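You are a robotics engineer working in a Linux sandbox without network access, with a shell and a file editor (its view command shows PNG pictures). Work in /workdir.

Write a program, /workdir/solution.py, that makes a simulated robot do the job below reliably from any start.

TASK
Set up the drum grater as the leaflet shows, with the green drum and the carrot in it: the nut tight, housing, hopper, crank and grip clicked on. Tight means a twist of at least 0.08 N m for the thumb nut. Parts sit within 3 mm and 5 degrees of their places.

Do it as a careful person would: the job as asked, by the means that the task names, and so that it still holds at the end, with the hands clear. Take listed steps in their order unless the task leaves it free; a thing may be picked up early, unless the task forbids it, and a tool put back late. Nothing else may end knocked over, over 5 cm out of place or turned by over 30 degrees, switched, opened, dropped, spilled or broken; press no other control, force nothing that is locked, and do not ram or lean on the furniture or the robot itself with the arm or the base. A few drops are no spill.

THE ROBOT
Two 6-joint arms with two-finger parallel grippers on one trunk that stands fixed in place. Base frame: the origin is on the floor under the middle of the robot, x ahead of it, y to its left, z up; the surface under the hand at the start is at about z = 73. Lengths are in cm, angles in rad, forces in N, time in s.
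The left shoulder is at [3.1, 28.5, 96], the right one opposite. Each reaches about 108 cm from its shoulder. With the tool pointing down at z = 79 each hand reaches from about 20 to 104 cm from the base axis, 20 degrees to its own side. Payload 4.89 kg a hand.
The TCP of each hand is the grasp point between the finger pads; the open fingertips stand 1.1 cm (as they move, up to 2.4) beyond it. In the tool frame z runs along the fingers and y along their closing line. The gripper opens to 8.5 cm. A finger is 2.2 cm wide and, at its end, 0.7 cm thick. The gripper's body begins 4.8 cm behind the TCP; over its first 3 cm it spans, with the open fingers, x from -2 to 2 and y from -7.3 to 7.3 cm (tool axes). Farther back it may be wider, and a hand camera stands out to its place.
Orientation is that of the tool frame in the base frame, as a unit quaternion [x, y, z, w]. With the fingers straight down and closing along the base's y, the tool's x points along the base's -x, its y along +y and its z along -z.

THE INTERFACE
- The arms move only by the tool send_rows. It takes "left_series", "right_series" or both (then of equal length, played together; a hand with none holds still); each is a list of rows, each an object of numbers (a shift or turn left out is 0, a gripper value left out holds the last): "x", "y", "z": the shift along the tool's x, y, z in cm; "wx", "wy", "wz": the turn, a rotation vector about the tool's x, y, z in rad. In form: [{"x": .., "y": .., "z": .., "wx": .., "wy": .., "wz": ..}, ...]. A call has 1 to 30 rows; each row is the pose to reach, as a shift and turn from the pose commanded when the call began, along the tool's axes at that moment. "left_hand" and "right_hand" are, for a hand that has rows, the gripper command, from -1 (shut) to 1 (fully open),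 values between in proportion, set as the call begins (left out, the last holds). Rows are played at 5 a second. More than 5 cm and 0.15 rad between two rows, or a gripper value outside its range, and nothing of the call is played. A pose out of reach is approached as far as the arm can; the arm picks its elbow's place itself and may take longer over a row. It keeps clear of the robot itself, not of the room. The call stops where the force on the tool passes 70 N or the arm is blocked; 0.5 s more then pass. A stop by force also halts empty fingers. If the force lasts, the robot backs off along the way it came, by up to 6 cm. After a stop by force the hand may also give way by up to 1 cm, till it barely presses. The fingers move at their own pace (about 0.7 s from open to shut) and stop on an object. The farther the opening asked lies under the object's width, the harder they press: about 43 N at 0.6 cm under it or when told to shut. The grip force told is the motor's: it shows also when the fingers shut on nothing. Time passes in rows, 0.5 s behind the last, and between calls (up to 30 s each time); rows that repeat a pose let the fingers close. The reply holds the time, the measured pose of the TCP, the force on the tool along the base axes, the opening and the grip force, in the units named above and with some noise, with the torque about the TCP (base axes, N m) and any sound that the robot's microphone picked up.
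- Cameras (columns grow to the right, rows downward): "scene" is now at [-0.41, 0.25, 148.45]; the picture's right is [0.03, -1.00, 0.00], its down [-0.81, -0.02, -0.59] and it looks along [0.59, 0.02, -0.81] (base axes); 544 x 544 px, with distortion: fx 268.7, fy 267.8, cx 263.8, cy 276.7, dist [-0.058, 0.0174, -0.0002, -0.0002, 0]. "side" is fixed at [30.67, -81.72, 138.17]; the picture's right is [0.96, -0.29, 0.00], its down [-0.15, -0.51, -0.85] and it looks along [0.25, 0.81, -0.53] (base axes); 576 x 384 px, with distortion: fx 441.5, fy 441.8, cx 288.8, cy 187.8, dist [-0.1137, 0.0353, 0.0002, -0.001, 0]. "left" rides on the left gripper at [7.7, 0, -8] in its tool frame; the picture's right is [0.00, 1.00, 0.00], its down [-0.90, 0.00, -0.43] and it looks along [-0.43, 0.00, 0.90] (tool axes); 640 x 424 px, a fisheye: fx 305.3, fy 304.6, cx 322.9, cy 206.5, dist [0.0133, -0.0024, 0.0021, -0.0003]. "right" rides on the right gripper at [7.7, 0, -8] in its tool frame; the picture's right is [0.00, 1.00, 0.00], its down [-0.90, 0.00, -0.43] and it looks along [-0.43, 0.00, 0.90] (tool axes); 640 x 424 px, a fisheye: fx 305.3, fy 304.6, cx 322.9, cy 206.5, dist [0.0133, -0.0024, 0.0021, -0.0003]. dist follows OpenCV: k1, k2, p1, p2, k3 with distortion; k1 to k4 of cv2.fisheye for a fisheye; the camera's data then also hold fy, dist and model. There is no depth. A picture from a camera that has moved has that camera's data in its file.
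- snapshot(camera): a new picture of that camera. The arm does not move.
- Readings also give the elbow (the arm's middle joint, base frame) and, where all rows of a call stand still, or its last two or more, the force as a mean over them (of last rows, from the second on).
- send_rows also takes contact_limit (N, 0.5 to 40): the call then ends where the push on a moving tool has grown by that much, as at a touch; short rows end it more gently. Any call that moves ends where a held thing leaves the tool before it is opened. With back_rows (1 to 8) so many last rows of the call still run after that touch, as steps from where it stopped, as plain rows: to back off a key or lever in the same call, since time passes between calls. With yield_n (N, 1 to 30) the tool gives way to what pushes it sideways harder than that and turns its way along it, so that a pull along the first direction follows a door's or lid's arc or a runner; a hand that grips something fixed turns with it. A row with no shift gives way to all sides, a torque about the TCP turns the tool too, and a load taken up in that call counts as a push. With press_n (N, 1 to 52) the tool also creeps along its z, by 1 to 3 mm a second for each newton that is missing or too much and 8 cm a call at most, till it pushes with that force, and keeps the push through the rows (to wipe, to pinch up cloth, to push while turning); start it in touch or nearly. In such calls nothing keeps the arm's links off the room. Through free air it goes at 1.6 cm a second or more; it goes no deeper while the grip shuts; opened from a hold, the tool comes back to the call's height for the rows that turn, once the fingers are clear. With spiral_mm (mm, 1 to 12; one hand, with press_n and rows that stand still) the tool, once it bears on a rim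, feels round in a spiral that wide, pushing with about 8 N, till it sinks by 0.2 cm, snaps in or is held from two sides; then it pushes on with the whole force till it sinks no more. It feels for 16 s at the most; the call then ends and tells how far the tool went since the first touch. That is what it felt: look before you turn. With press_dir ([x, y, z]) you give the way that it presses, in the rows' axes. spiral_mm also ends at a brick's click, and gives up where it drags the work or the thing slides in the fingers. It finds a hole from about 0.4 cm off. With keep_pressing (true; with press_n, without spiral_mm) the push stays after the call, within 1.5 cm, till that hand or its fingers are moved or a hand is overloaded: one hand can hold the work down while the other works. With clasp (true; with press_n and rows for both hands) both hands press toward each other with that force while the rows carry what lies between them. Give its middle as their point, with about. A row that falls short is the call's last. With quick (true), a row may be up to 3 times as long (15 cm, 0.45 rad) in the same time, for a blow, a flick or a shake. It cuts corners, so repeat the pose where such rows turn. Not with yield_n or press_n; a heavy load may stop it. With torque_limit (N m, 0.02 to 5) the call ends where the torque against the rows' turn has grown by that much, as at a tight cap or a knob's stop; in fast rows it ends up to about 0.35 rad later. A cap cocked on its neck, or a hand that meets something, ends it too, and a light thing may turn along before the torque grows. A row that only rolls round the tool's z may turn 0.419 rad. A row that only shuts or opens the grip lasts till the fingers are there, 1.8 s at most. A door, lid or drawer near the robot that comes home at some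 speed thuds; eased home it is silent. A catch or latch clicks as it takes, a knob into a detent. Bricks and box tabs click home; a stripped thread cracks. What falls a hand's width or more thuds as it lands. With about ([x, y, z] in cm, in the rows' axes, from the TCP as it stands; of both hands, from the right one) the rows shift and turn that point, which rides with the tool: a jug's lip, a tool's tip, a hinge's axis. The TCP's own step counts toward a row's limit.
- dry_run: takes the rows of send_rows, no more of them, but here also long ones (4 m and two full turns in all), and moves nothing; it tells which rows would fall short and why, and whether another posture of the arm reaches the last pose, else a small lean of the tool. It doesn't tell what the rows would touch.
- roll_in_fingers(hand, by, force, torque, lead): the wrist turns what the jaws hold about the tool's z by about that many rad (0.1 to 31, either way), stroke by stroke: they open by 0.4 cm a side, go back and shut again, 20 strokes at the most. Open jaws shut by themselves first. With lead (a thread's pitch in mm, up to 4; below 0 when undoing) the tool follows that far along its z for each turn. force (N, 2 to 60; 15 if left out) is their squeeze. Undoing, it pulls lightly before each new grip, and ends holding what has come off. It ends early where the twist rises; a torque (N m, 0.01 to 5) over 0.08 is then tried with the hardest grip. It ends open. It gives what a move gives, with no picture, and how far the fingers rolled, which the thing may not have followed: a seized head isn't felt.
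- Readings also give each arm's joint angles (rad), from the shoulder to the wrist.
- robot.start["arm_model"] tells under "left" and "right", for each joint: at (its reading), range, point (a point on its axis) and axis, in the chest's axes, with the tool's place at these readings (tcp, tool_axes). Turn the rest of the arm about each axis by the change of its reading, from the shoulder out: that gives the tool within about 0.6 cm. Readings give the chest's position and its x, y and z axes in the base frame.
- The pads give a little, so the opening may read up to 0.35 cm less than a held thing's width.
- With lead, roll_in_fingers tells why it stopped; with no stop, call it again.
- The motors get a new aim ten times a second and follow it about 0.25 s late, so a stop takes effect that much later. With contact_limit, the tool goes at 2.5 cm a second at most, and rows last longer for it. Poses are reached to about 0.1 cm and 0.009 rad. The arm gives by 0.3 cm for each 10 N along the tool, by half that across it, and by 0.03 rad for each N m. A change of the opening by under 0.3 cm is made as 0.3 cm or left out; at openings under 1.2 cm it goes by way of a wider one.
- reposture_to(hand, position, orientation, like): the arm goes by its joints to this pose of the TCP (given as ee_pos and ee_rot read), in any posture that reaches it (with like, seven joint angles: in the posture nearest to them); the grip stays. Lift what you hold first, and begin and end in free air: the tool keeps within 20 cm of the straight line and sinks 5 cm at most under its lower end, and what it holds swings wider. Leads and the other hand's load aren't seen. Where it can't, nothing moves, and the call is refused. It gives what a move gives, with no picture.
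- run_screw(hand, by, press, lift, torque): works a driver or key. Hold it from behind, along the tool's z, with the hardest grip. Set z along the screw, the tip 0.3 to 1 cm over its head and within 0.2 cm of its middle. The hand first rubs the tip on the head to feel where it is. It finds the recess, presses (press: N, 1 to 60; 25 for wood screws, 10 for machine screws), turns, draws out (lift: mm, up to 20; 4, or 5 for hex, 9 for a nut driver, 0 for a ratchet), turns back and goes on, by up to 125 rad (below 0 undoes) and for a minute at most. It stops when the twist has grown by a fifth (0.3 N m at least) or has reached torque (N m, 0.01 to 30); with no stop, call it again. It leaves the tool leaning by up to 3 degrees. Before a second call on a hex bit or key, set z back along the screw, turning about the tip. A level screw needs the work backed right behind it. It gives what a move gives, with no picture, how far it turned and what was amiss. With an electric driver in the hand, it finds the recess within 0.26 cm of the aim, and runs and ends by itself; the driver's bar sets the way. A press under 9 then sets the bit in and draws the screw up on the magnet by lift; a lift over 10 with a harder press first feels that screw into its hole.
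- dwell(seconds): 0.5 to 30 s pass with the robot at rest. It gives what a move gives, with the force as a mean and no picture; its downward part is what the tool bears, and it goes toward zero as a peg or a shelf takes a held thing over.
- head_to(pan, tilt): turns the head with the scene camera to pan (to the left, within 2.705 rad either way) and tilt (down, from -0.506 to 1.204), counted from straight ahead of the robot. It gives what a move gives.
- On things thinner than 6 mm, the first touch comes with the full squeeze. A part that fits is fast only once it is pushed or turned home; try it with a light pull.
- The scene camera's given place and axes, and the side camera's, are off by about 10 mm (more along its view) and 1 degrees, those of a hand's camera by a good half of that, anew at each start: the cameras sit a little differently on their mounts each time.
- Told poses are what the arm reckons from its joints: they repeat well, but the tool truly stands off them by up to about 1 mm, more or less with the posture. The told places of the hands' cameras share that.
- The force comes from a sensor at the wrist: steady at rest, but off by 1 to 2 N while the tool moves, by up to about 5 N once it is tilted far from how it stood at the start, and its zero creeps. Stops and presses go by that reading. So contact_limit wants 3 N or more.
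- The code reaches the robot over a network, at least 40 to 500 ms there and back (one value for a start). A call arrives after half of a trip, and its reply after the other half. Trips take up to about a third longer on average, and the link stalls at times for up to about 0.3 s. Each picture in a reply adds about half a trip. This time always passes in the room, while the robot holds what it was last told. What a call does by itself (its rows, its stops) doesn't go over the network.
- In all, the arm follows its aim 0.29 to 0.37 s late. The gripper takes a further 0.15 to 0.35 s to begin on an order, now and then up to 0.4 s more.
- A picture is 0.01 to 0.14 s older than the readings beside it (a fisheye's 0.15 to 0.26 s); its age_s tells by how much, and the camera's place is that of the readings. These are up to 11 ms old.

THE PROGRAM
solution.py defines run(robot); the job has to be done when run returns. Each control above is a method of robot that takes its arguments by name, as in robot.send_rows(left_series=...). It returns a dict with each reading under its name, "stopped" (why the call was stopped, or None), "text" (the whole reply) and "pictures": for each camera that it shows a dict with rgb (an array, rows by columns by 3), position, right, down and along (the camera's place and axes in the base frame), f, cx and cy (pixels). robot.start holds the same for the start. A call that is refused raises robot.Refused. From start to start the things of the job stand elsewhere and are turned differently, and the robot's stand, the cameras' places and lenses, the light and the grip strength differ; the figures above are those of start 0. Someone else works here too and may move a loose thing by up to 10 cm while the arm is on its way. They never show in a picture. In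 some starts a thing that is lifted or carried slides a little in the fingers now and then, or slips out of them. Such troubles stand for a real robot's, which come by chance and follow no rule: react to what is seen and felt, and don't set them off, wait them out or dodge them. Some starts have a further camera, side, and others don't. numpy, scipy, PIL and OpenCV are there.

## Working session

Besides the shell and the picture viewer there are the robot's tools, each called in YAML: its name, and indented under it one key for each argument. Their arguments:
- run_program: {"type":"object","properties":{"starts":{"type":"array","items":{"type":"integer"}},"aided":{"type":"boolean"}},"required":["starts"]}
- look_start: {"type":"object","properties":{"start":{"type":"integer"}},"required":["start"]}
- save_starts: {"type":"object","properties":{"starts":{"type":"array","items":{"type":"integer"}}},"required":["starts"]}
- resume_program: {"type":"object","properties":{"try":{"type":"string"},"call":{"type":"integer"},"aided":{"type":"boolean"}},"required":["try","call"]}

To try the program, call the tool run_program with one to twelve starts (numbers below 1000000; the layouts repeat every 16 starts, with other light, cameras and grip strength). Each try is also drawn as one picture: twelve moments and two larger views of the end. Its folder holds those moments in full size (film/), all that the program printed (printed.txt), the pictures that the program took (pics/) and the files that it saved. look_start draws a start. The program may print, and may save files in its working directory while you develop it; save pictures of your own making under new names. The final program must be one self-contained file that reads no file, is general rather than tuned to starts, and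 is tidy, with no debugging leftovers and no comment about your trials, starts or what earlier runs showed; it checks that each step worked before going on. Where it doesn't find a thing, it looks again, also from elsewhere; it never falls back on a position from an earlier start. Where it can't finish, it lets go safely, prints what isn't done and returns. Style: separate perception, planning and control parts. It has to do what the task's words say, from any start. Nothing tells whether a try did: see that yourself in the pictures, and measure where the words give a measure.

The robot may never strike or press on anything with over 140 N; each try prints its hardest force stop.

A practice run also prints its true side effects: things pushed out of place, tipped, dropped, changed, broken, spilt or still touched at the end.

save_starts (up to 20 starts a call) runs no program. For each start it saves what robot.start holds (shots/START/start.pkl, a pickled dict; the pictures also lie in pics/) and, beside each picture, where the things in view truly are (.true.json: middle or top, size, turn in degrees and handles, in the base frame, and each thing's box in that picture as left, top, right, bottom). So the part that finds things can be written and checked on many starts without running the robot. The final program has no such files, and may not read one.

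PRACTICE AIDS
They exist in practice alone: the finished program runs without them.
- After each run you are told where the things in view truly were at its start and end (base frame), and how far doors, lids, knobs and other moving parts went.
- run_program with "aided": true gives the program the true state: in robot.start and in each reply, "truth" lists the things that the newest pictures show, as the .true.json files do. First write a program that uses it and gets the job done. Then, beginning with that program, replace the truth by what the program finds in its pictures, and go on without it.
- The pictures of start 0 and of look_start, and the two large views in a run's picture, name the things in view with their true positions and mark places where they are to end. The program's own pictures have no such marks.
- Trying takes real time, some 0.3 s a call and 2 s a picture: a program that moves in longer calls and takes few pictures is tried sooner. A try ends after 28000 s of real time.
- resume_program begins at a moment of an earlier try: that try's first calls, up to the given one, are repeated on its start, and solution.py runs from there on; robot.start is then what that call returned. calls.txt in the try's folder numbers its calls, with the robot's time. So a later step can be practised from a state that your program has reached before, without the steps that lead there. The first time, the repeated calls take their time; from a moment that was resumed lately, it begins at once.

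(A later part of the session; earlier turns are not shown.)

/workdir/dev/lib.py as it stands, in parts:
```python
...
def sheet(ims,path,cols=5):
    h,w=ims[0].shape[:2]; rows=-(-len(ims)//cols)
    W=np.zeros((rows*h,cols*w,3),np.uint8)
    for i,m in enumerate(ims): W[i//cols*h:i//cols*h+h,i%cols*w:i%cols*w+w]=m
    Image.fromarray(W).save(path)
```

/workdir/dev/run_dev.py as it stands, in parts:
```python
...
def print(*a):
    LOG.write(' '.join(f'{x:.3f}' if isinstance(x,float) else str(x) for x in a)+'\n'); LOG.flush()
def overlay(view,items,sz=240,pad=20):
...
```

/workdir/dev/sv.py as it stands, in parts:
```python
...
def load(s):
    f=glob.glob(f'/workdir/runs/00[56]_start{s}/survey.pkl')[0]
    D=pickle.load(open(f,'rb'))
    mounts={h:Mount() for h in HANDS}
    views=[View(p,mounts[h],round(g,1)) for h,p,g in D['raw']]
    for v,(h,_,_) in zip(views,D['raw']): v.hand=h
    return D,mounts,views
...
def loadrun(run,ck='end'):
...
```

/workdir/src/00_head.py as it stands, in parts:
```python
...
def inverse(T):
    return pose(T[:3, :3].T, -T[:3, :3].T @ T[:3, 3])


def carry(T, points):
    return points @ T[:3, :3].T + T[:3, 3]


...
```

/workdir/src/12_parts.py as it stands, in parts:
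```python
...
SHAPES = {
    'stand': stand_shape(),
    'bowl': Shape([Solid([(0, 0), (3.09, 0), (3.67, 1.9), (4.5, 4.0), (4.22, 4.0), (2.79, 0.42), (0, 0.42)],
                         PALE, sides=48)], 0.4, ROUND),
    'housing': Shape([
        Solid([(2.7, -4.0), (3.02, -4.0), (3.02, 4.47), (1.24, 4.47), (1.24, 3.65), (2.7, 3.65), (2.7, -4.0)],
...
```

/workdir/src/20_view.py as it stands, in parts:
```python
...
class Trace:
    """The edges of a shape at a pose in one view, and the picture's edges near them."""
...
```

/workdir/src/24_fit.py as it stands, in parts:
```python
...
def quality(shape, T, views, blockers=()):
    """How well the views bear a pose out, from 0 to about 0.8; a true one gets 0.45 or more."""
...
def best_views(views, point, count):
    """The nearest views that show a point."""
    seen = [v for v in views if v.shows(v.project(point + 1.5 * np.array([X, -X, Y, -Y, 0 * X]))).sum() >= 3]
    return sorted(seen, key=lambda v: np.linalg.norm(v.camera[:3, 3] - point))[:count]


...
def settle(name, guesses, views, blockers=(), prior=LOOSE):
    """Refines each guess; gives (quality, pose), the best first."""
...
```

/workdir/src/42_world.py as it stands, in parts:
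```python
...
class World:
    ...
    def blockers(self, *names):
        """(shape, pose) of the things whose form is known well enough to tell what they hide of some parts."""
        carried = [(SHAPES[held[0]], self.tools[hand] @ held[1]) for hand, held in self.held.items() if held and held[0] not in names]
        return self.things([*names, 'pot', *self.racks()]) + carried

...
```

```bash
cd /workdir; for r in 015_start19 017_start38 017_start53; do echo $r; awk '/^  #[0-9]+ t/{t=$2} /^==/{print $0, t}' runs/$r/log.txt; done; sed -n '/== nut/,/== grip/p' runs/017_start38/log.txt | cut -c1-150 | head -120
```

```text
015_start19
== bowl after call 36 real 88 cpu 34 t62
== housing after call 61 real 155 cpu 36 t138
== drum after call 94 real 243 cpu 40 t214
== bush after call 140 real 351 cpu 45 t311
== crank after call 177 real 467 cpu 51 t391
== nut after call 213 real 633 cpu 54 t464
== grip after call 275 real 1053 cpu 58 t626
== hopper after call 314 real 1228 cpu 62 t707
== carrot after call 344 real 1310 cpu 64 t762
== end after call 535 real 1786 cpu 112 t1178
017_start38
== bowl after call 36 real 67 cpu 25 t56
== housing after call 61 real 109 cpu 27 t122
== drum after call 133 real 226 cpu 35 t261
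== bush after call 187 real 333 cpu 40 t372
== crank after call 215 real 424 cpu 44 t427
== nut after call 283 real 610 cpu 49 t555
== grip after call 351 real 947 cpu 53 t717
== hopper after call 393 real 1098 cpu 57 t809
== end after call 413 real 1162 cpu 68 t851
017_start53
== bowl after call 36 real 69 cpu 25 t62
== housing after call 61 real 114 cpu 27 t133
== drum after call 138 real 246 cpu 34 t289
== bush after call 167 real 301 cpu 38 t354
== crank after call 195 real 380 cpu 40 t410
== nut after call 307 real 666 cpu 64 t649
== grip after call 499 real 1418 cpu 74 t1005
== end after call 787 real 2321 cpu 112 t1708
== nut after call 283 real 610 cpu 49
  #284 t560  r18  F [ 0.  -0.2 -0.4] M [0.04 0.02 0.01] gap 2.880 P    
  #285 pic right
  #286 t563  r14  F [-0.   0.7 -1.2] M [-0.1   0.02  0.01] gap 2.910 P    
  #287 pic right
 examine nut im71 q 0.86 moved [ 0.02  0.01 -0.01] [ 0.1  0.8 -0. ] at [ -9.38 -19.7    0.02]
  #288 t565  r2 right_hand=0.19 F [-0.1 -0.1 -1.1] M [0.01 0.   0.  ] gap 5.070 P [ -9.54 -19.72   7.85]   
  #289 pic right
 confirm nut im73 q 0.86 moved [-0.   -0.01  0.01] [-0. -0.  0.] at [ -9.38 -19.7    0.02]
  #290 t566  r2  F [-0.   0.3 -0.3] M [-0.05  0.01  0.01] gap 5.120 P    
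  #291 t569  r10 contact_limit=8 F [-0.   0.4 -0.4] M [-0.06  0.01  0.02] gap 5.120 P [ -9.42 -19.68   2.87]   
  #292 t571  r2 right_hand=-1.0 F [-0.2  0.6 -0.4] M [-0.08 -0.01  0.02] gap 2.800 P [ -9.42 -19.68   2.86]   
  #293 t572  r4  F [-0.3  0.7 -0.7] M [-0.1  -0.03 -0.  ] gap 2.800 P    
  #294 pic right
 held nut im74 q 0.84 moved [-0.   -0.05  0.  ] [-0.1 -0.  -0. ] at [ -9.4  -19.68   4.02]
 picked nut right tilt 0 w 2.840 open 5.040
  #295 t577  l21 left_hand=0.73 F [-0.6  0.3 -0.3] M [-0.05 -0.1  -0.  ] gap 7.480 P [-5.87  0.48 17.67]   
  #296 t578  l2  F [ 0.3  0.3 -0.1] M [-0.04  0.04 -0.02] gap 7.480 P    
  #297 t581  l10 contact_limit=8 F [0.2 0.5 0.3] M [-0.08  0.04  0.01] gap 7.480 P [-5.9   0.1  12.78]   
  #298 t583  l2 left_hand=-1.0 F [0.2 0.3 0.1] M [-0.04  0.04  0.01] gap 5.710 P [-5.91  0.11 12.81]   
  #299 t586  r13  F [-0.1 -0.  -2.2] M [ 0.19  0.05 -0.03] gap 2.800 P    
  #300 pic right
  #301 t590  r10  F [-0.3  1.7 -2.1] M [-0.17  0.1   0.08] gap 2.770 P    
  #302 pic right
 stand stand im75 q 0.59 moved [ 0.03  0.   -0.01] [-0.  -0.   0.2] at [-0.02 -0.    0.  ]
 fitted housing im75 q 0.55 moved [-0.01  0.02  0.01] [-0.1 -0.   0. ] at [-0.52  0.01 12.21]
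 fitted drum im75 q 0.08 moved [0. 0. 0.] [0. 0. 0.] at [-5.72  0.01 12.21]
  #303 t591  l4 press_n=4 press_dir=[1.   0.   0.01] F [-5.   1.3 -0.1] M [-0.15  0.03 -0.1 ] gap 5.710 P [-5.89  0.12 12.81] LF [-5.   1.3 -0.1] [-0.
  #304 t596  r20  F [ 0.7  2.9 -3.1] M [-0.01  0.38  0.34] gap 2.770 P    
  #305 pic right
 held nut im76 q 0.66 moved [ 0.27 -0.13 -0.04] [-0.   0.3  2.1] at [12.4  -0.21 12.21]
 stand stand im77 q 0.68 moved [0.07 0.03 0.03] [ 0. -0. -0.] at [0.05 0.02 0.03]
 fitted housing im77 q 0.73 moved [ 0.   -0.    0.01] [-0.  0.  0.] at [-0.44  0.02 12.24]
 fitted drum im77 q 0.25 moved [ 0.    0.01 -0.03] [-0.4  0.2 -0.1] at [-5.64  0.04 12.23]
  #306 t598  r4  F [ 1.1  3.1 -3.3] M [0.03 0.41 0.37] gap 2.770 P    
  #307 pic right
 held nut im78 q 0.65 moved [-0.02 -0.03 -0.02] [-0. -0.  0.] at [ 9.12  0.01 12.12]
 stand stand im79 q 0.64 moved [ 0.02 -0.01 -0.01] [ 0. -0. -0.] at [0.07 0.01 0.02]
 fitted housing im79 q 0.70 moved [-0.    0.   -0.01] [-0.  0.  0.] at [-0.42  0.01 12.23]
 fitted drum im79 q 0.00 moved [0. 0. 0.] [0. 0. 0.] at [-5.62  0.03 12.22]
  #308 t600  r3  F [ 1.2  2.9 -3. ] M [0.02 0.38 0.34] gap 2.770 P    
  #309 t601  r3  F [ 1.5  2.8 -3.1] M [0.02 0.39 0.33] gap 2.770 P    
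  #310 t603  r8 contact_limit=5 F [ 1.6  2.6 -3.4] M [0.01 0.33 0.45] gap 2.770 P [ 9.66  0.1  12.17] LF [-0.1  1.  -0.3] [-0.1   0.07 -0.03] LP [-5.8
 advanced nut short 0.894
  #311 t604  r2  F [ 0.8  3.2 -3.6] M [0.03 0.4  0.42] gap 2.770 P    
  #312 t611  r29 press_n=5 press_dir=[ 0.04 -0.01  1.  ] F [ 5.2  4.1 -2.2] M [0.03 0.32 0.46] gap 2.770 P [ 9.47 -0.02 12.21] LF [-4.1  0.3  0.4] [-0
  #313 t612  r4 press_n=1 press_dir=[ 0.04 -0.01  1.  ] F [ 2.   5.9 -2.3] M [0.03 0.37 0.35] gap 2.770 P [ 9.52 -0.03 12.21] LF [-2.4  0.8  0.3] [-0.
  #314 t614  r10 contact_limit=4 F [ 0.6  2.8 -4.2] M [0.01 0.38 0.38] gap 2.770 P [ 9.59 -0.   12.2 ] LF [ 0.4  0.9 -0.8] [-0.1   0.04 -0.03] LP [-5.
  #315 t615  r4 press_n=1 press_dir=[ 0.04 -0.01  1.  ] F [ 0.7  3.4 -4.4] M [-0.    0.36  0.33] gap 2.770 P [ 9.58 -0.04 12.25] LF [-0.5  0.2 -0.4] [
  #316 t617  r1 right_hand=0.04 F [ 0.8  2.9 -3.1] M [0.01 0.41 0.34] gap 4.480 P [ 9.59 -0.03 12.24] LF [-0.   1.3 -1.1] [-0.13  0.09  0.03] LP [-5.8
  #317 t620  r15 quick=True F [ 0.8  3.2 -3. ] M [0.02 0.38 0.39] gap 4.480 P [ 9.52  0.01 12.35] LF [ 0.2  0.6 -0.8] [-0.01  0.04  0.04] LP [-5.84  0
  #318 t622  r3 right_hand=-1.0 F [ 1.3  4.  -3. ] M [0.02 0.37 0.29] gap 2.770 P [ 9.53  0.03 12.33] LF [-0.6  0.5 -0.9] [-0.1  -0.02 -0.05] LP [-5.8
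  #319 t626  r15 quick=True torque_limit=0.3 F [ 0.3  5.7 -1.1] M [0.02 0.46 0.21] gap 2.770 P [ 9.41 -0.   12.28] LF [-0.5  1.5 -0.8] [-0.1  -0.06  0
  #320 t627  r1 right_hand=0.04 F [ 0.8  3.1 -3. ] M [0.01 0.38 0.37] gap 4.450 P [ 9.39 -0.1  12.27] LF [-0.4  1.2 -0.9] [-0.1  -0.06  0.06] LP [-5.8
  #321 t631  r14 quick=True F [ 0.5  2.6 -2.9] M [0.02 0.37 0.3 ] gap 4.450 P [ 9.42  0.05 12.31] LF [-0.6  0.5 -0.5] [-0.03 -0.1   0.05] LP [-5.84  0
  #322 t632  r3 right_hand=-1.0 F [ 0.9  3.1 -3.3] M [0.02 0.41 0.36] gap 2.770 P [ 9.43  0.06 12.31] LF [-0.6  0.5 -0.4] [-0.02 -0.05  0.05] LP [-5.8
  #323 t636  r14 quick=True torque_limit=0.3 F [0.8 7.5 2. ] M [0.03 0.49 0.15] gap 2.770 P [ 9.33 -0.   12.33] LF [-0.   1.3 -0.7] [-0.09 -0.01 -0.04
  #324 t638  r1 right_hand=0.04 F [ 0.7  2.5 -3.1] M [0.01 0.39 0.28] gap 4.450 P [ 9.33  0.01 12.33] LF [-0.  1. -1.] [-0.1  -0.02  0.02] LP [-5.84  
  #325 t641  r15 quick=True F [ 1.   2.9 -3. ] M [0.02 0.39 0.33] gap 4.450 P [ 9.31 -0.06 12.25] LF [-0.6  1.4 -0.7] [-0.18 -0.05  0.02] LP [-5.84  0
  #326 t643  r3 right_hand=-1.0 F [ 1.5  3.5 -2.8] M [0.01 0.33 0.3 ] gap 2.720 P [ 9.33 -0.05 12.23] LF [-0.2  0.3 -1. ] [-0.13  0.06 -0.05] LP [-5.8
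  #327 t647  r15 quick=True torque_limit=0.3 F [ 0.8  3.2 -3.4] M [0.01 0.29 0.46] gap 2.720 P [ 9.22 -0.06 12.29] LF [-0.1  1.5 -0.2] [-0.24 -0.08 -0
  #328 t648  r1 right_hand=0.04 F [ 0.7  2.9 -3.2] M [0.02 0.42 0.33] gap 4.400 P [ 9.2  -0.07 12.28] LF [ 0.3  1.5 -0.8] [-0.16  0.09  0.03] LP [-5.8
  #329 t652  r14 quick=True F [ 0.8  3.  -3.1] M [0.03 0.39 0.35] gap 4.400 P [ 9.23  0.05 12.25] LF [ 0.3  1.1 -0.8] [-0.09  0.07  0.05] LP [-5.84  0
  #330 t653  r3 right_hand=-1.0 F [ 1.3  3.3 -3.1] M [0.03 0.39 0.32] gap 2.720 P [ 9.24  0.06 12.3 ] LF [-0.6  0.8 -0.7] [-0.14 -0.   -0.01] LP [-5.8
  #331 t660  r30 torque_limit=0.2 F [0.6 7.8 3.2] M [-0.    0.6   0.18] gap 2.720 P [ 9.15 -0.12 12.2 ] LF [-0.7  2.1  0.5] [-0.04  0.01 -0.05] LP [-5
  #332 t663  r10 torque_limit=0.2 F [0.5 7.5 1.5] M [0.02 0.56 0.25] gap 2.720 P [ 9.1  -0.04 12.31] LF [-1.1  1.7  1.6] [-0.11 -0.13 -0.13] LP [-5.84
  #333 t664  r1 right_hand=0.04 F [ 0.9  2.8 -2.7] M [-0.    0.33  0.32] gap 4.400 P [ 9.1  -0.02 12.32] LF [-0.7  1.4  0.1] [-0.13 -0.13  0.05] LP [-
  #334 t668  r15 quick=True F [ 0.6  2.3 -3.3] M [0.01 0.42 0.27] gap 4.400 P [ 9.09 -0.03 12.18] LF [-0.8  0.9  0.6] [-0.1  -0.11  0.01] LP [-5.84  0
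  #335 t671  r3 right_hand=-1.0 F [ 1.3  3.2 -3.4] M [0.03 0.41 0.31] gap 2.770 P [ 9.11 -0.04 12.17] LF [-0.6  0.8  0.1] [-0.07 -0.07  0.02] LP [-5.8
  #336 t678  r30 torque_limit=0.2 F [0.8 6.  2.1] M [-0.    0.48  0.21] gap 2.770 P [ 9.05  0.02 12.21] LF [-0.4  1.2  1.7] [-0.11  0.05 -0.07] LP [-5
  #337 t680  r11 torque_limit=0.2 F [ 1.4  9.2 -2.5] M [0.02 0.48 0.19] gap 2.770 P [ 9.02 -0.06 12.21] LF [-0.2  0.7  0.7] [-0.16 -0.11 -0.19] LP [-5
  #338 t682  r1 right_hand=0.04 F [ 1.   3.3 -3.4] M [0.02 0.44 0.39] gap 4.400 P [ 9.02 -0.05 12.2 ] LF [-0.   0.8 -0.5] [-0.08  0.02  0.01] LP [-5.8
  #339 t686  r15 quick=True F [ 1.1  2.7 -2.9] M [0.02 0.36 0.31] gap 4.400 P [ 8.99 -0.1  12.34] LF [-1.   0.6 -0.2] [-0.06 -0.07  0.  ] LP [-5.84  0
  #340 t688  r3 right_hand=-1.0 F [ 1.8  4.8 -3.2] M [0.03 0.36 0.23] gap 2.770 P [ 9.03 -0.06 12.32] LF [-1.3 -0.4 -1.3] [-0.16 -0.09 -0.16] LP [-5.8
  #341 t694  r30 torque_limit=0.2 F [0.7 7.7 2.6] M [-0.    0.59  0.24] gap 2.770 P [ 8.96 -0.08 12.21] LF [-1.2  1.9  0.4] [-0.09 -0.01 -0.08] LP [-5
  #342 t697  r11 torque_limit=0.2 F [ 1.   3.6 -2.1] M [-0.12  0.39  0.3 ] gap 2.770 P [ 8.92 -0.05 12.3 ] LF [-0.3  0.6 -0.1] [ 0.02 -0.01 -0.02] LP 
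  #343 t699  r3  F [ 1.2  3.6 -2.5] M [0.43 0.33 0.38] gap 2.770 P    
  #344 t700  r4  F [ 1.2  3.6 -2.1] M [0.44 0.36 0.39] gap 2.770 P    
 SCREWED True  short 0.134
  #345 t702  r2 right_hand=0.04 F [ 0.6  3.  -3.2] M [0.01 0.4  0.34] gap 4.450 P [ 8.86 -0.13 12.29] LF [-0.3  1.5 -0.5] [-0.12  0.04  0.06] LP [-5.8
  #346 t703  r5  F [ 0.7  2.8 -3.1] M [-0.    0.39  0.31] gap 4.450 P    
  #347 t710  r30  F [ 0.2  1.3 -1.7] M [-0.22  0.08  0.06] gap 4.450 P    
  #348 t714  r15  F [ 0.3 -0.1 -2.1] M [ 0.21  0.08 -0.  ] gap 4.450 P    
  #349 pic right
  #350 t717  r10  F [-0.3  1.8 -1.8] M [-0.19  0.08  0.08] gap 4.450 P    
  #351 pic right
 stand stand im80 q 0.64 moved [-0.03 -0.03 -0.01] [-0.  -0.   0.1] at [ 0.04 -0.01  0.01]
 fitted housing im80 q 0.63 moved [-0.    0.01  0.  ] [ 0.1 -0.  -0. ] at [-0.46 -0.   12.22]
 fitted drum im80 q 0.00 moved [0. 0. 0.] [0. 0. 0.] at [-5.66  0.02 12.21]
 seated nut im81 q 0.77 moved [-0.13 -0.15 -0.04] [-0.  -0.5 -0.2] at [ 6.19 -0.09 12.15]
 SEATED nut True [0.05 0.1  0.63]
== grip after call 351 real 947 cpu 53
```

```bash
cd /workdir; cat > /tmp/a.py <<'EOF'
exec(open('/workdir/dev/sv.py').read())
for run in ('017_start53',):
    P=[pickle.load(open(f'runs/{run}/ck_{c}.pkl','rb'))['world'] for c in ('crank','nut','grip')]
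    for n in P[0]['poses']:
        print(n,[ (carry(inverse(P[0]['board']),carry(p['poses'][n],SHAPES[n.split(':')[0]].centre)).round(1), p['poses'][n][2,:3].round(2)) if n in p['poses'] else None for p in P])
EOF
OPENBLAS_NUM_THREADS=1 python3 /tmp/a.py; sed -n '/== crank/,/== nut/p' runs/017_start53/log.txt | grep -v "^  #\|fitted\|stand stand" | cut -c1-150 | head -40
```

```text
stand [(array([-4.5, -0. ,  4.5]), array([-0., -0.,  1.])), (array([-4.4, -0. ,  4.6]), array([-0., -0.,  1.])), (array([-4.4, -0.1,  4.5]), array([-0., -0.,  1.]))]
pot [(array([47.4, 29.3, 10.9]), array([0., 0., 1.])), (array([47.4, 29.3, 10.9]), array([0., 0., 1.])), (array([47.4, 29.3, 10.9]), array([0., 0., 1.]))]
leaflet [(array([-26.8,  28. ,  12.2]), array([-0., -0.,  1.])), (array([-26.8,  28. ,  12.2]), array([-0., -0.,  1.])), (array([-26.8,  28. ,  12.2]), array([-0., -0.,  1.]))]
drum rack:drum [(array([-33.2,  -6.5,   1.2]), array([0., 0., 1.])), (array([-33.2,  -6.5,   1.2]), array([0., 0., 1.])), (array([-33.2,  -6.5,   1.2]), array([0., 0., 1.]))]
spare drum [(array([-31.6, -16. ,   4. ]), array([ 1.  ,  0.01, -0.  ])), (array([-31.6, -16. ,   4. ]), array([ 1.  ,  0.01, -0.  ])), (array([-31.6, -16. ,   4. ]), array([ 1.  ,  0.01, -0.  ]))]
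drum rack:spare drum [(array([-33.3, -16. ,   1.2]), array([0., 0., 1.])), (array([-33.3, -16. ,   1.2]), array([0., 0., 1.])), (array([-33.3, -16. ,   1.2]), array([0., 0., 1.]))]
hopper [(array([26.8,  2. ,  1.7]), array([0.  , 0.01, 1.  ])), (array([26.8,  2. ,  1.7]), array([0.  , 0.01, 1.  ])), (array([26.8,  2. ,  1.7]), array([0.  , 0.01, 1.  ]))]
pusher [(array([-26.9,   0.1,   4.4]), array([ 0., -0.,  1.])), (array([-29.2,   6.8,   1.2]), array([ 1.  ,  0.  , -0.03])), (array([-29.2,   6.8,   1.2]), array([ 1.  ,  0.  , -0.03]))]
carrot [(array([-40.5,   0.9,   1.8]), array([-0.  ,  0.03,  1.  ])), (array([-40.5,   0.9,   1.8]), array([-0.  ,  0.03,  1.  ])), (array([-40.5,   0.9,   1.8]), array([-0.  ,  0.03,  1.  ]))]
crank [(array([26.1, -4.5,  2.3]), array([ 0.02, -0.04,  1.  ])), (array([ 6.4, -0. ,  9.1]), array([-1.,  0.,  0.])), (array([ 6.4, -0.1,  9. ]), array([-1.  ,  0.01, -0.  ]))]
crank rack:crank [(array([26.1, -4.6,  0.4]), array([ 0., -0.,  1.])), (array([26.1, -4.6,  0.4]), array([ 0., -0.,  1.])), (array([26.1, -4.6,  0.4]), array([ 0., -0.,  1.]))]
nut [(array([17.2, -8.8,  0.9]), array([ 0.01, -0.02,  1.  ])), (array([17.2, -8.8,  0.9]), array([ 0.01, -0.02,  1.  ])), (array([ 7. , -0.1, 12.1]), array([ 0.61, -0.79, -0.  ]))]
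grip [(array([12.8,  2.1,  1.1]), array([1.  , 0.  , 0.05])), (array([12.9,  1.6,  1.3]), array([ 1.  ,  0.02, -0.08])), (array([12.9,  1.6,  1.3]), array([ 1.  ,  0.02, -0.08]))]
bowl [(array([-7.5, -0. ,  3.6]), array([ 0., -0.,  1.])), (array([-7.4, -0. ,  3.6]), array([ 0., -0.,  1.])), (array([-7.4, -0. ,  3.6]), array([ 0., -0.,  1.]))]
housing [(array([-0.2, -0. , 13.7]), array([ 0., -0.,  1.])), (array([-0.2, -0. , 13.7]), array([ 0.  , -0.01,  1.  ])), (array([-0.2, -0.1, 13.7]), array([-0., -0.,  1.]))]
drum [(array([ 0.7, -0. , 12.1]), array([-1.  ,  0.01, -0.  ])), (array([ 0.8, -0. , 12.2]), array([-1.  , -0.01,  0.  ])), (array([ 0.8, -0.1, 12.1]), array([-1.  , -0.01, -0.  ]))]
bush [(array([ 4. , -0. , 12.2]), array([ 0.7 , -0.71, -0.01])), (array([ 4.1, -0. , 12.2]), array([ 0.72, -0.7 ,  0.  ])), (array([ 4. , -0.1, 12.1]), array([ 0.71, -0.7 , -0.  ]))]
== crank after call 195 real 380 cpu 40
 examine crank im54 q 0.72 moved [ 0.08 -0.04 -0.06] [2.5 1.1 0.5] at [23.03 -4.57  0.82]
 REVIEW moved
 confirm crank im56 q 0.79 moved [-0.01  0.    0.01] [ 0.   0.  -0.1] at [23.01 -4.56  0.83]
 held crank im57 q 0.58 moved [-0.02  0.01 -0.01] [0.  0.2 0. ] at [22.97 -4.51  4.86]
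 picked crank right tilt 0 w 1.960 open 4.160
 held crank im58 q 0.68 moved [ 0.02  0.02 -0.04] [0.2 0.3 0.2] at [-23.57  -8.41   4.02]
 examine crank im59 q 0.68 moved [-0.03  0.   -0.02] [ 0.1 -0.  -0.3] at [-23.6   -8.16  -0.05]
 REVIEW moved
 confirm crank im61 q 0.79 moved [-0. -0.  0.] [ 0.  -0.   0.1] at [-23.61  -8.17  -0.05]
 held crank im62 q 0.59 moved [ 0.01 -0.01  0.01] [ 0.1 -0.6  0. ] at [-23.63  -8.24   3.92]
 picked crank left tilt 0 w 0.980 open 3.180
 held crank im63 q 0.60 moved [ 0.02 -0.03  0.03] [-0.3 -0.3  0. ] at [ -0.39 -16.55  24.37]
 held crank im65 q 0.51 moved [0.   0.02 0.03] [-0.2  0.5  0.1] at [ -0.33 -16.44  24.38]
 HANDED OVER by left
 held crank im68 q 0.55 moved [ 0.1   0.07 -0.33] [ 0.5 -0.9  0.9] at [12.21 -0.   11.83]
 held crank im70 q 0.56 moved [-0.    0.01 -0.01] [ 0.1 -0.1 -0. ] at [ 9.16 -0.07 12.16]
 advanced crank short 0.196
 slid in crank True short 0.196
 CLICK crank False pop grip force 39.900 40.800
 CLICK crank True snap grip force 0.000 0.000
 PRESSED HOME crank True
 seated crank im74 q 0.64 moved [ 0.11 -0.07 -0.1 ] [ 0.2 -0.3 -0.8] at [ 5.03 -0.11 12.08]
 SEATED crank True [-0.01  0.1   0.66]
 CLICK housing False  grip force 0.000 0.000
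 PRESSED HOME housing False
 seated housing im76 q 0.77 moved [ 0.01  0.   -0.01] [-0.2 -0.1 -0. ] at [-0.39 -0.02 12.22]
== nut after call 307 real 666 cpu 64
```

```bash
cd /workdir; cat src/24_fit.py | sed -n '1,221p'
```

```text
def stiffness(shifts, turns, R=np.eye(3)):
    """The weight of a pose that is known within these spreads along and about the axes of R."""
    W = np.zeros((6, 6))
    W[:3, :3] = R @ np.diag(np.ones(3) / np.square(shifts)) @ R.T
    W[3:, 3:] = R @ np.diag(np.ones(3) / np.square(turns)) @ R.T
    return W


LOOSE = stiffness(3.0, 1.0)
ROUGH = (10, 8, 6, 5, 4, 3, 3, 2, 2, 1.5, 1.5, 1, 1, 1)   # by how many pixels edges may be off, step by step
COARSE, FINE = (5, 4, 3, 2.5, 2, 1.5, 1.2, 1, 1), (2.5, 2, 1.5, 1.2, 1, 1)


def offset(T, goal, point):
    """The shift of a point of the part, and the turn, that take pose T to the goal."""
    return np.concatenate([carry(goal, point) - carry(T, point), rotation_vector(goal @ inverse(T))])


def refine(shape, T, views, blurs=COARSE, prior=LOOSE, blockers=(), expected=None, calibrate=False, pivot=None):
    """Moves a pose until the shape's edges lie on the edges in the views.

    The prior draws it to the expected pose. With calibrate, the cameras' mounts are fitted too."""
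    expected = T if expected is None else expected
    pivot = shape.centre if pivot is None else pivot
    mounts = list({id(v.mount): v.mount for v in views}.values()) if calibrate else []
    size = 6 + 6 * len(mounts)
    for blur in blurs:
        centre = carry(T, pivot)
        H, g = np.zeros((size, size)), np.zeros(size)
        H[:6, :6], g[:6] = prior + stiffness(1.0, 0.3), prior @ offset(T, expected, pivot)
        for i, mount in enumerate(mounts):
            at = slice(6 + 6 * i, 12 + 6 * i)
            H[at, at] = stiffness((0.35, 0.35, 1.0), 0.008)
            g[at] = H[at, at] @ offset(mount.error, np.eye(4), np.zeros(3))
        for view in views:
            trace = Trace(shape, T, view, int(2.5 * blur + 1), blockers)
            gaps, fit = trace.match(blur)
            slopes = trace.slopes @ view.camera[:3, :3].T
            J = np.zeros((len(gaps), size))
            J[:, :6] = np.hstack([slopes, np.cross(trace.points - centre, slopes)])
            if calibrate:
                first = 6 + 6 * mounts.index(view.mount)
                J[:, first:first + 6] = -np.hstack([trace.slopes, np.cross(trace.local, trace.slopes)])
            weights = trace.weights * fit / (2.5 * blur) ** 2
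            H += J.T @ (J * weights[:, None])
            g += J.T @ (weights * gaps)
        step = np.linalg.solve(H, g)
        T = shift(step[:3]) @ turn(step[3:6], centre) @ T
        for i, mount in enumerate(mounts):
            mount.error = mount.error @ shift(step[6 + 6 * i:9 + 6 * i]) @ turn(step[9 + 6 * i:12 + 6 * i])
    return T


def quality(shape, T, views, blockers=()):
    """How well the views bear a pose out, from 0 to about 0.8; a true one gets 0.45 or more."""
    total, count = 0.0, 0.0
    for view in views:
        trace = Trace(shape, T, view, 3, blockers)
        if trace.share < 0.12:
            continue
        edges = np.average(trace.match(1.0)[1], weights=trace.weights + 1e-9)
        eye = view.camera[:3, 3]
        faces = shape.seen_faces(carry(inverse(T), eye))
        points = carry(T, shape.face_points[faces])
        keep = view.shows(view.project(points))
        for blocker, where in blockers:
            keep[keep] = ~blocker.hides(carry(inverse(where), eye), carry(inverse(where), points[keep]))
        columns, rows = np.round(view.project(points[keep])).astype(int).T
        colours = shape.face_colours[faces[keep]]
        agree = view.colour_maps()[colours, rows, columns][colours != ANY]
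        colour = (agree.sum() + 2) / (len(agree) + 2)
        total += trace.share * edges * min(1.0, colour / 0.8)
        count += trace.share
    return total / max(count, min(0.3 * len(views), 0.8), 1e-9)


def best_views(views, point, count):
    """The nearest views that show a point."""
    seen = [v for v in views if v.shows(v.project(point + 1.5 * np.array([X, -X, Y, -Y, 0 * X]))).sum() >= 3]
    return sorted(seen, key=lambda v: np.linalg.norm(v.camera[:3, 3] - point))[:count]


def search(shape, views, rotations, middles, offsets, step):
    """Scores for the shape in each rotation, with its middle at that one of middles plus each offset."""
    scores = np.zeros((len(rotations), len(offsets)), np.float32)
    middle = middles.mean(axis=0)
    for view in views:
        eye = view.camera[:3, 3]
        towards = np.einsum('kji,kj->ki', rotations, eye - middles)
        sketches = [shape.sketch(d) for d in (towards @ DIRECTIONS.T).argmax(axis=1)]
        edges, faces = (np.array(column) for column in zip(*sketches))

        def seen_at(points):
            return view.project((points - shape.centre) @ rotations.transpose(0, 2, 1) + middles[:, None])

        height, width = view.usable.shape
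        moves = np.round(view.project(middle + offsets) - view.project(middle)).astype(np.int32)

        def gather(maps, layers, pixels):
            pixels = np.round(np.clip(pixels, 0, [width - 1, height - 1])).astype(np.int32)
            starts = (layers.astype(np.int32) * height + pixels[..., 1]) * width + pixels[..., 0]
            total = np.zeros(scores.shape, np.float32)
            for column in starts.T:
                total += maps.take(column[:, None] + (moves[:, 1] * width + moves[:, 0]), mode='clip')
            return total / starts.shape[1]

        pixels = seen_at(shape.edge_points[edges])
        ways = seen_at(shape.edge_points[edges] + 0.01 * shape.edge_ways[edges]) - pixels
        bins = np.round(np.arctan2(ways[..., 1], ways[..., 0]) / (np.pi / 8)).astype(int) % 8
        spread = 0.5 * step * view.focal[0] / np.linalg.norm(eye - middle)
        maps = view.edge_maps(min((1, 2, 4, 7), key=lambda s: abs(s - spread)))
        colour = gather(view.colour_maps(), shape.face_colours[faces], seen_at(shape.face_points[faces]))
        scores += gather(maps, bins, pixels) / 255 * np.minimum(1, 0.1 + colour)
    return scores / len(views)


def grid_step(shape):
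    return float(np.clip(0.13 * shape.radius, 0.35, 1.5))


def attitudes(name, anyhow=False):
    """The rotations in which a part may lie: at rest with any heading, or propped up anyhow."""
    shape = SHAPES[name]
    fine = min(1.3 * grid_step(shape) / shape.radius, 20 * DEG)
    ups = RESTS[name]
    if anyhow:
        ups = sphere(int(4 * np.pi / (1.3 * fine) ** 2))
        if shape.folds == ROUND:
            ups = [np.array([np.sin(a), 0, np.cos(a)]) for a in np.linspace(0, np.pi, int(np.pi / fine) + 1)]
        elif shape.folds > 1:
            ups = ups[np.abs(np.arctan2(ups[:, 1], ups[:, 0])) <= np.pi / shape.folds]
    rotations = []
    for up in ups:
        sweep = 2 * np.pi / (shape.folds if abs(up[2]) > 0.999 else 1)
        level = turn(swing(up, Z) if up[2] > -0.999 else X * np.pi)[:3, :3]
        rotations += [turn(Z * a)[:3, :3] @ level for a in np.arange(0, sweep, fine * (1.3 if anyhow else 1))]
    return np.array(rotations)


def alike(name, A, B, distance, angle):
    """Whether two poses put a part in the same place, apart from turns that leave it looking the same."""
    shape = SHAPES[name]
    if np.linalg.norm(carry(A, shape.centre) - carry(B, shape.centre)) > distance:
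        return False
    return apart(A, nearest_twin(name, B, A))[1] < angle


def roll_to(T, like):
    """The turn about its own z axis that brings a pose nearest to another."""
    R = T[:3, :3].T @ like[:3, :3]
    return float(np.arctan2(R[1, 0] - R[0, 1], R[0, 0] + R[1, 1]))


def nearest_twin(name, T, like):
    """Of the poses that look like T, the one that is turned least from another pose."""
    folds, angle = SHAPES[name].folds, roll_to(T, like)
    return T @ turn(Z * (angle if folds == ROUND else np.round(angle * folds / (2 * np.pi)) * 2 * np.pi / folds))


def candidates(name, views, spots, tile, levels, anyhow=False, count=6):
    """The likeliest poses of a part on square tiles around the spots; levels gives the ground at a spot."""
    shape, rotations = SHAPES[name], attitudes(name, anyhow)
    step = grid_step(shape)
    line = np.arange(-tile / 2, tile / 2, step) + step / 2
    offsets = np.array([(x, y, 0) for x in line for y in line])
    rise = -((shape.corners - shape.centre) @ rotations[:, 2].T).min(axis=0)
    colour = shape.face_colours.min()
    found = []
    for spot in spots:
        heights = levels(spot)
        near = best_views(views, np.array([*spot, heights[0] + np.median(rise)]), 3)
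        if not near or not worth_searching(near[0], colour, np.array([*spot, heights[0] + 1]), tile + shape.radius):
            continue
        for height in heights + ([heights[0] + RESTING_ON[name]] if name in RESTING_ON else []):
            middles = np.column_stack([np.tile(spot, (len(rise), 1)), height + rise])
            scores = search(shape, near, rotations, middles, offsets, step)
            for k in np.argsort(-scores.max(axis=1))[:4]:
                middle = middles[k] + offsets[scores[k].argmax()]
                found.append((scores[k].max(), height, pose(rotations[k], middle - rotations[k] @ shape.centre)))
    kept = []
    for _, height, T in sorted(found, key=lambda f: -f[0])[:30 * count]:
        if len(kept) < count and not any(h == height and alike(name, T, K, 1.0 + step, 28 * DEG) for h, K in kept):
            kept.append((height, T))
    return [T for _, T in kept]


def worth_searching(view, colour, point, size):
    """Whether anything of this colour shows around a point."""
    column, row = view.project(point)
    reach = 0.7 * size * view.focal[0] / np.linalg.norm(view.camera[:3, 3] - point)
    patch = view.colour_maps()[colour, max(0, int(row - reach)):max(0, int(row + reach)) + 1,
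                               max(0, int(column - reach)):max(0, int(column + reach)) + 1]
    return patch.sum() > 12


def settle(name, guesses, views, blockers=(), prior=LOOSE):
    """Refines each guess; gives (quality, pose), the best first."""
    shape, results = SHAPES[name], []
    for T in guesses:
        near = best_views(views, carry(T, shape.centre), 4)
        around = in_the_way(blockers, near, carry(T, shape.centre), shape.radius)
        T = refine(shape, T, near, COARSE, prior, around)
        results.append((quality(shape, T, near, around), T))
    return sorted(results, key=lambda r: -r[0])


def in_the_way(blockers, views, point, radius):
    """The blockers that come near a line of sight to a point."""
    def near(shape, T, eye):
        centre = carry(T, shape.centre)
        share = np.clip((centre - eye) @ (point - eye) / np.sum((point - eye) ** 2), 0, 1)
        return np.linalg.norm(eye + share * (point - eye) - centre) < shape.radius + radius

    return [(shape, T) for shape, T in blockers if any(near(shape, T, v.camera[:3, 3]) for v in views)]


def board_points(board):
    grid = np.array(list(itertools.product(np.linspace(-0.95, 0.95, 30), np.linspace(-0.9, 0.9, 14), (0,))))
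    return carry(board, grid * [*BOARD_HALF, 0] + [*BOARD_MIDDLE, 0])
```

```bash
cd /workdir; sed -n '/== crank/,/== nut/p' runs/017_start53/log.txt | cut -c1-150 | sed -n '1,60p' | grep -n "pic\|REVIEW\|examine"; cat dev/lib.py; cat runs/017_start53/printed.txt | tail -5
```

```text
6:  #200 pic right
8:  #202 pic right
9: examine crank im54 q 0.72 moved [ 0.08 -0.04 -0.06] [2.5 1.1 0.5] at [23.03 -4.57  0.82]
10: REVIEW moved
12:  #204 pic right
18:  #209 pic right
20: picked crank right tilt 0 w 1.960 open 4.160
22:  #211 pic right
30:  #218 pic left
32:  #220 pic left
33: examine crank im59 q 0.68 moved [-0.03  0.   -0.02] [ 0.1 -0.  -0.3] at [-23.6   -8.16  -0.05]
34: REVIEW moved
36:  #222 pic left
42:  #227 pic left
44: picked crank left tilt 0 w 0.980 open 3.180
47:  #230 pic left
48:  #231 pic right
55:  #237 pic right
56:  #238 pic left
import glob,pickle,sys,json,time,os
for _f in sorted(glob.glob('/workdir/src/[0-9]*.py')):
    if _f.split('/')[-1][:2]<=os.environ.get('UPTO','99'): exec(compile(open(_f).read(),_f,'exec'))
from PIL import Image
np.set_printoptions(precision=3,suppress=True,linewidth=200)
def overlay(view,items,sz=380,pad=12,centre=None,half=None):
    tr=[Trace(s,T,view,3) for s,T in items]
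    px=np.concatenate([t.pixels for t in tr])
    if centre is None:
        if len(px)==0: return np.zeros((sz,sz,3),np.uint8)
        centre=(px.min(0)+px.max(0))/2; half=(px.max(0)-px.min(0)).max()/2+pad
    k=sz/(2*half)
    M=np.array([[k,0,sz/2-k*centre[0]],[0,k,sz/2-k*centre[1]]])
    im=cv2.warpAffine(view.rgb,M,(sz,sz),flags=cv2.INTER_CUBIC)
    for t in tr:
        g,f=t.match(1.0)
        for p,q in zip(t.pixels@M[:,:2].T+M[:,2],f):
            cv2.circle(im,(int(p[0]*16),int(p[1]*16)),18,(0,255,0) if q>.25 else (0,90,255),-1,cv2.LINE_AA,4)
    return im[::-1,::-1].copy()
def sheet(ims,path,cols=5):
    h,w=ims[0].shape[:2]; rows=-(-len(ims)//cols)
    W=np.zeros((rows*h,cols*w,3),np.uint8)
    for i,m in enumerate(ims): W[i//cols*h:i//cols*h+h,i%cols*w:i%cols*w+w]=m
    Image.fromarray(W).save(path)
real 2324 cpu 115
```

View /workdir/runs/017_start53/film.png

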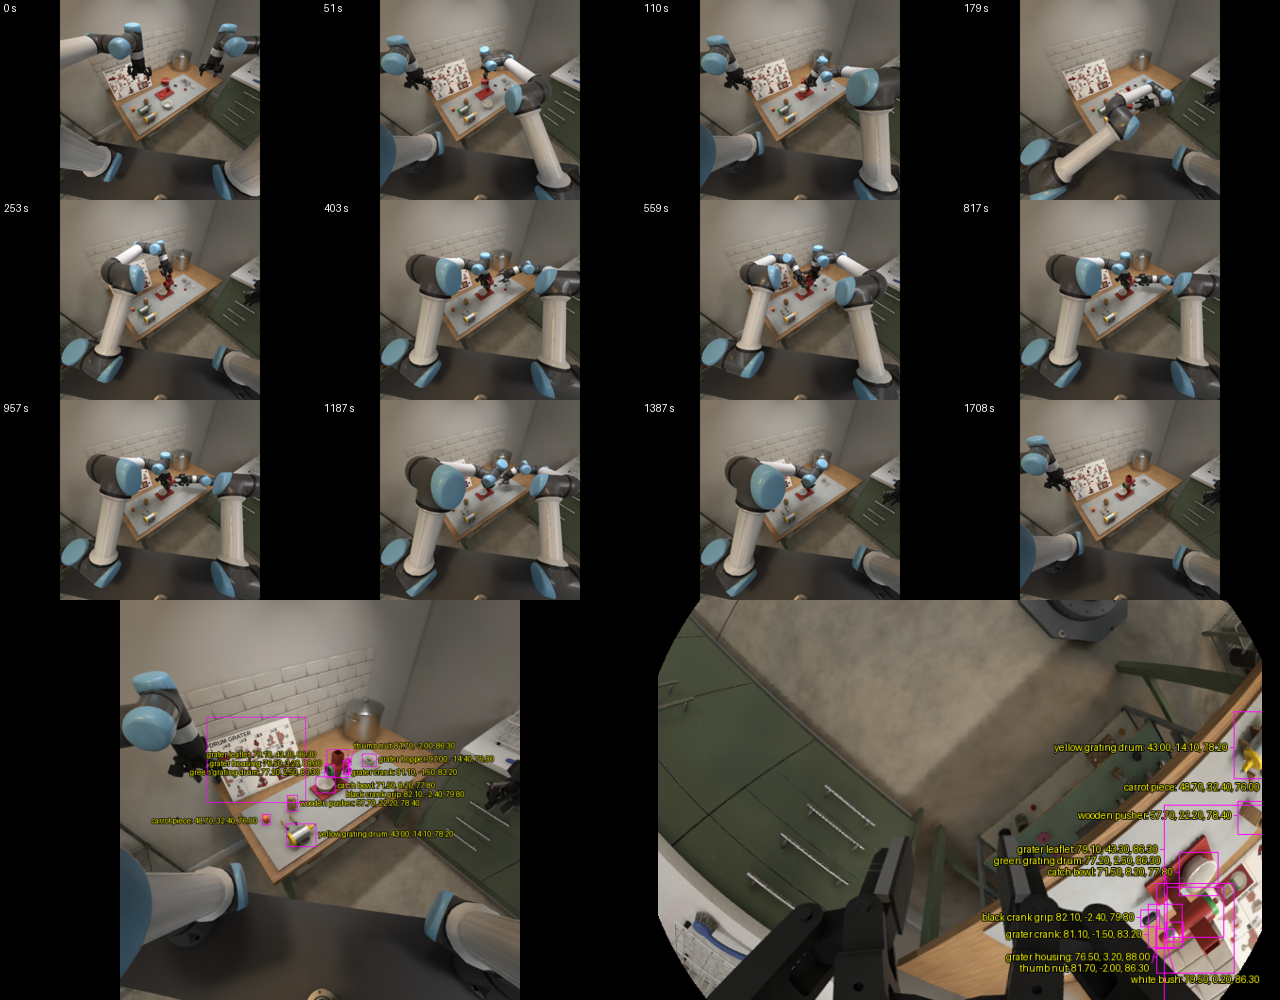

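```bash
cd /workdir; cat > /tmp/a.py <<'EOF'
exec(open('/workdir/dev/sv.py').read())
w,V=loadrun('017_start53','crank'); w2,_=loadrun('017_start53','nut')
ims=[]
for name,ns in (('pusher',(218,220)),('grip',(200,202))):
    views=[V[n] for n in ns]
    for T in (w.poses[name],w2.poses[name]):
        q,P=settle(name,[T],views,w.blockers(name))[0]
        print(name,q,len(best_views(views,T[:3,3],4)),[ (round(Trace(SHAPES[name],T,v,3,w.blockers(name)).share,2),round(quality(SHAPES[name],P,[v],w.blockers(name)),2)) for v in views])
        ims+=[overlay(v,[(SHAPES[name],T)],pad=40) for v in views]
sheet(ims,'/tmp/o.png',4)
EOF
OPENBLAS_NUM_THREADS=1 python3 /tmp/a.py; cat src/20_view.py
```

```text
pusher 0.0 2 [(np.float64(0.56), np.float64(0.49)), (np.float64(0.45), np.float64(0.64))]
pusher 0.6880818702808159 1 [(np.float64(0.0), 0.0), (np.float64(0.53), np.float64(0.69))]
grip 0.0 2 [(np.float64(0.53), np.float64(0.43)), (np.float64(0.47), np.float64(0.69))]
grip 0.0 2 [(np.float64(0.55), np.float64(0.26)), (np.float64(0.51), np.float64(0.66))]


# ---------------------------------------------------------------- perception

MOUNT = pose(axes([-0.4295, 0, 0.9031], Y), [7.695, 0, -7.93])   # a hand's camera in its tool frame


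class Mount:
    """Where a camera truly sits, relative to the place that is told for it."""

    def __init__(self):
        self.error = np.eye(4)


class View:
    """One picture, with the geometry of its camera."""

    def __init__(self, picture, mount, gap=None):
        self.rgb = np.asarray(picture['rgb'], np.uint8)
        self.told = pose(axes(picture['along'], np.asarray(picture['right'], float)), picture['position'])
        self.mount = mount
        self.focal = np.array([picture['f'], picture.get('fy', picture['f'])], float)
        self.middle = np.array([picture['cx'], picture['cy']], float)
        self.dist = np.concatenate([np.ravel(picture.get('dist', [])), np.zeros(5)])
        self.fisheye = picture.get('model') == 'fisheye'
        self.smooth = cv2.GaussianBlur(self.rgb.astype(np.float32), (0, 0), 0.7)
        self.usable = np.zeros(self.rgb.shape[:2], np.uint8)
        self.usable[3:-3, 3:-3] = 1
        self.white = np.ones(3, np.float32) * np.percentile(self.smooth.mean(axis=2), 75)
        self._edge_maps, self._colour_maps = {}, None
        if gap is not None:
            self._mask_gripper(gap)

    def _mask_gripper(self, gap):
        rows, columns = np.indices(self.usable.shape)
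        covered = (np.hypot(columns - self.middle[0], rows - self.middle[1]) > 1.06 * self.focal[0]).astype(np.uint8)
        lattice = np.array(list(itertools.product((-1, 0, 1), repeat=3)), float)
        to_camera = inverse(MOUNT @ self.mount.error)
        for T, size in gripper_boxes(gap)[:9]:
            outline = cv2.convexHull(np.round(self.pixels(carry(to_camera @ T, lattice * size))).astype(np.int32))
            cv2.fillConvexPoly(covered, outline, 1)
        self.usable[cv2.dilate(covered, np.ones((5, 5), np.uint8)) > 0] = 0

    @property
    def camera(self):
        return self.told @ self.mount.error

    @property
    def tool(self):
        return self.told @ inverse(MOUNT)

    def pixels(self, local):
        """Where points given in the camera's frame show; those behind it fall far outside."""
        k = self.dist
        depth = np.maximum(local[..., 2:], 1e-3)
        flat = local[..., :2] / depth
        r2 = np.minimum(np.sum(flat * flat, axis=-1, keepdims=True), 1e6 if self.fisheye else 3.0)
        if self.fisheye:
            r = np.sqrt(r2) + 1e-9
            a = np.arctan(r)
            a2 = a * a
            flat = flat * (a / r * (1 + a2 * (k[0] + a2 * (k[1] + a2 * (k[2] + a2 * k[3])))))
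        else:
            flat = flat * (1 + r2 * (k[0] + r2 * (k[1] + r2 * k[4])))
        return flat * self.focal + self.middle

    def project(self, points):
        return self.pixels(carry(inverse(self.camera), points))

    def shows(self, pixels):
        height, width = self.usable.shape
        columns = np.clip(np.round(pixels[..., 0]), 0, width - 1).astype(int)
        rows = np.clip(np.round(pixels[..., 1]), 0, height - 1).astype(int)
        return self.usable[rows, columns] > 0

    def steps(self, pixels, normals, reach):
        """How strongly the colour changes along each normal, in half-pixel steps."""
        offsets = np.arange(-reach - 0.5, reach + 0.75, 0.5)
        along = normals[:, ::-1] * [1, -1]
        lines = pixels[:, None] + offsets[None, :, None] * normals[:, None]
        profile = 0
        for side in (-1.2, 0, 1.2):
            where = (lines + side * along[:, None]).astype(np.float32)
            profile = profile + cv2.remap(self.smooth, where, None, cv2.INTER_LINEAR, borderMode=cv2.BORDER_REPLICATE)
        return offsets[1:-1], np.linalg.norm(profile[:, 2:] - profile[:, :-2], axis=2) / 3

    def balance(self, points):
        """Takes the colour of the grey board, seen at these points, for white."""
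        pixels = self.project(points)
        pixels = np.round(pixels[self.shows(pixels)]).astype(int)
        colours = self.smooth[pixels[:, 1], pixels[:, 0]]
        colours = colours[(np.ptp(colours, axis=1) < 0.35 * colours.max(axis=1)) & (colours.max(axis=1) > 50)]
        if len(colours) >= 12:
            self.white, self._colour_maps = np.median(colours, axis=0), None

    def colour_maps(self):
        """For each colour of the parts, how well each pixel has it (0 to 1)."""
        if self._colour_maps is None:
            hue, saturation, value = cv2.split(cv2.cvtColor((self.smooth / self.white).astype(np.float32), cv2.COLOR_RGB2HSV))
            hue = (hue + 60) % 360 - 60

            def band(x, *corners):
                return np.interp(x, corners, (0, 1, 1, 0)).astype(np.float32)

            lit = band(value, 0.08, 0.16, 9, 10)
            self._colour_maps = np.stack([
                band(hue, -25, -15, 9, 15) * band(saturation, 0.25, 0.42, 2, 3) * lit,
                band(hue, 75, 95, 165, 185) * band(saturation, 0.15, 0.3, 2, 3) * lit,
                band(hue, 33, 40, 60, 70) * band(saturation, 0.5, 0.65, 2, 3) * lit,
                band(hue, 8, 14, 36, 44) * band(saturation, 0.55, 0.7, 2, 3) * lit,
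                band(value, -2, -1, 0.42, 0.62) * band(saturation * value, -2, -1, 0.09, 0.16),
                band(hue, 12, 20, 42, 52) * band(saturation, 0.2, 0.32, 0.7, 0.82) * lit,
                band(saturation, -2, -1, 0.22, 0.34) * band(value, 0.25, 0.42, 9, 10),
                band(hue, 2, 9, 40, 48) * band(saturation, 0.25, 0.38, 2, 3) * lit,
                np.ones_like(hue)])
        return self._colour_maps

    def edge_maps(self, spread):
        """For eight directions, how clearly an edge of that direction runs within some pixels."""
        if spread not in self._edge_maps:
            image = cv2.GaussianBlur(self.smooth, (0, 0), 0.6)
            gx, gy = (cv2.Sobel(image, cv2.CV_32F, *order, scale=1 / 8) for order in ((1, 0), (0, 1)))
            xx, xy, yy = (cv2.GaussianBlur(np.sum(a * b, axis=2), (0, 0), 0.7) for a, b in ((gx, gx), (gx, gy), (gy, gy)))
            energy = xx + yy
            window = np.ones((2 * spread + 1,) * 2, np.uint8)
            maps = []
            for a in np.arange(8) * np.pi / 8:
                aligned = np.maximum(0, -((xx - yy) * np.cos(2 * a) + 2 * xy * np.sin(2 * a)) / (energy + 1e-6))
                found = cv2.dilate((aligned ** 2 * energy / (energy + 6.0 ** 2) * self.usable).astype(np.float32), window)
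                found = cv2.blur(found, (spread | 1,) * 2)
                clutter = cv2.blur(found, (8 * spread + 9,) * 2)
                maps.append(np.where(self.usable > 0, np.clip(found - 0.6 * clutter, 0, 1), 0.2))
            self._edge_maps[spread] = (np.stack(maps) * 255).astype(np.uint8)
        return self._edge_maps[spread]


class Trace:
    """The edges of a shape at a pose in one view, and the picture's edges near them."""

    def __init__(self, shape, T, view, reach, blockers=()):
        camera = view.camera
        self.index, self.weights = shape.seen_edges(carry(inverse(T), camera[:3, 3]))
        self.points = carry(T, shape.edge_points[self.index])
        keep = view.shows(view.project(self.points))
        for other, where in blockers:
            back = inverse(where)
            keep[keep] = ~other.hides(carry(back, camera[:3, 3]), carry(back, self.points[keep]))
        self.share = self.weights[keep].sum() / max(self.weights.sum(), 1e-9)
        self.index, self.weights, self.points = self.index[keep], self.weights[keep], self.points[keep]
        self.local = carry(inverse(camera), self.points)
        self.pixels = view.pixels(self.local)
        motion = np.stack([view.pixels(self.local + 1e-3 * d) - self.pixels for d in (X, Y, Z)], axis=2) / 1e-3
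        ways = shape.edge_ways[self.index] @ (camera[:3, :3].T @ T[:3, :3]).T
        tangents = np.einsum('ijk,ik->ij', motion, ways)
        size = np.linalg.norm(tangents, axis=1) + 1e-9
        self.normals = tangents[:, ::-1] * [1, -1] / size[:, None]
        self.weights = self.weights * np.minimum(1, size / np.linalg.norm(motion[:, 0], axis=1))
        self.slopes = np.einsum('ij,ijk->ik', self.normals, motion)
        self.gaps = self.strength = np.zeros((len(self.index), 1))
        if len(self.index):
            offsets, steps = view.steps(self.pixels, self.normals, reach)
            before, here, after = steps[:, :-2], steps[:, 1:-1], steps[:, 2:]
            peak = (here >= before) & (here > after)
            self.gaps = offsets[1:-1] + 0.25 * (after - before) / np.maximum(2 * here - before - after, 1e-6) * peak
            self.strength = peak * here ** 2 / (here ** 2 + 8.0 ** 2)

    def match(self, blur):
        """For each point the distance to its likeliest edge in pixels, and how well that fits."""
        fit = self.strength * np.exp(-0.5 * (self.gaps / blur) ** 2)
        best = fit.argmax(axis=1)
        rows = np.arange(len(fit))
        return self.gaps[rows, best], fit[rows, best]
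```

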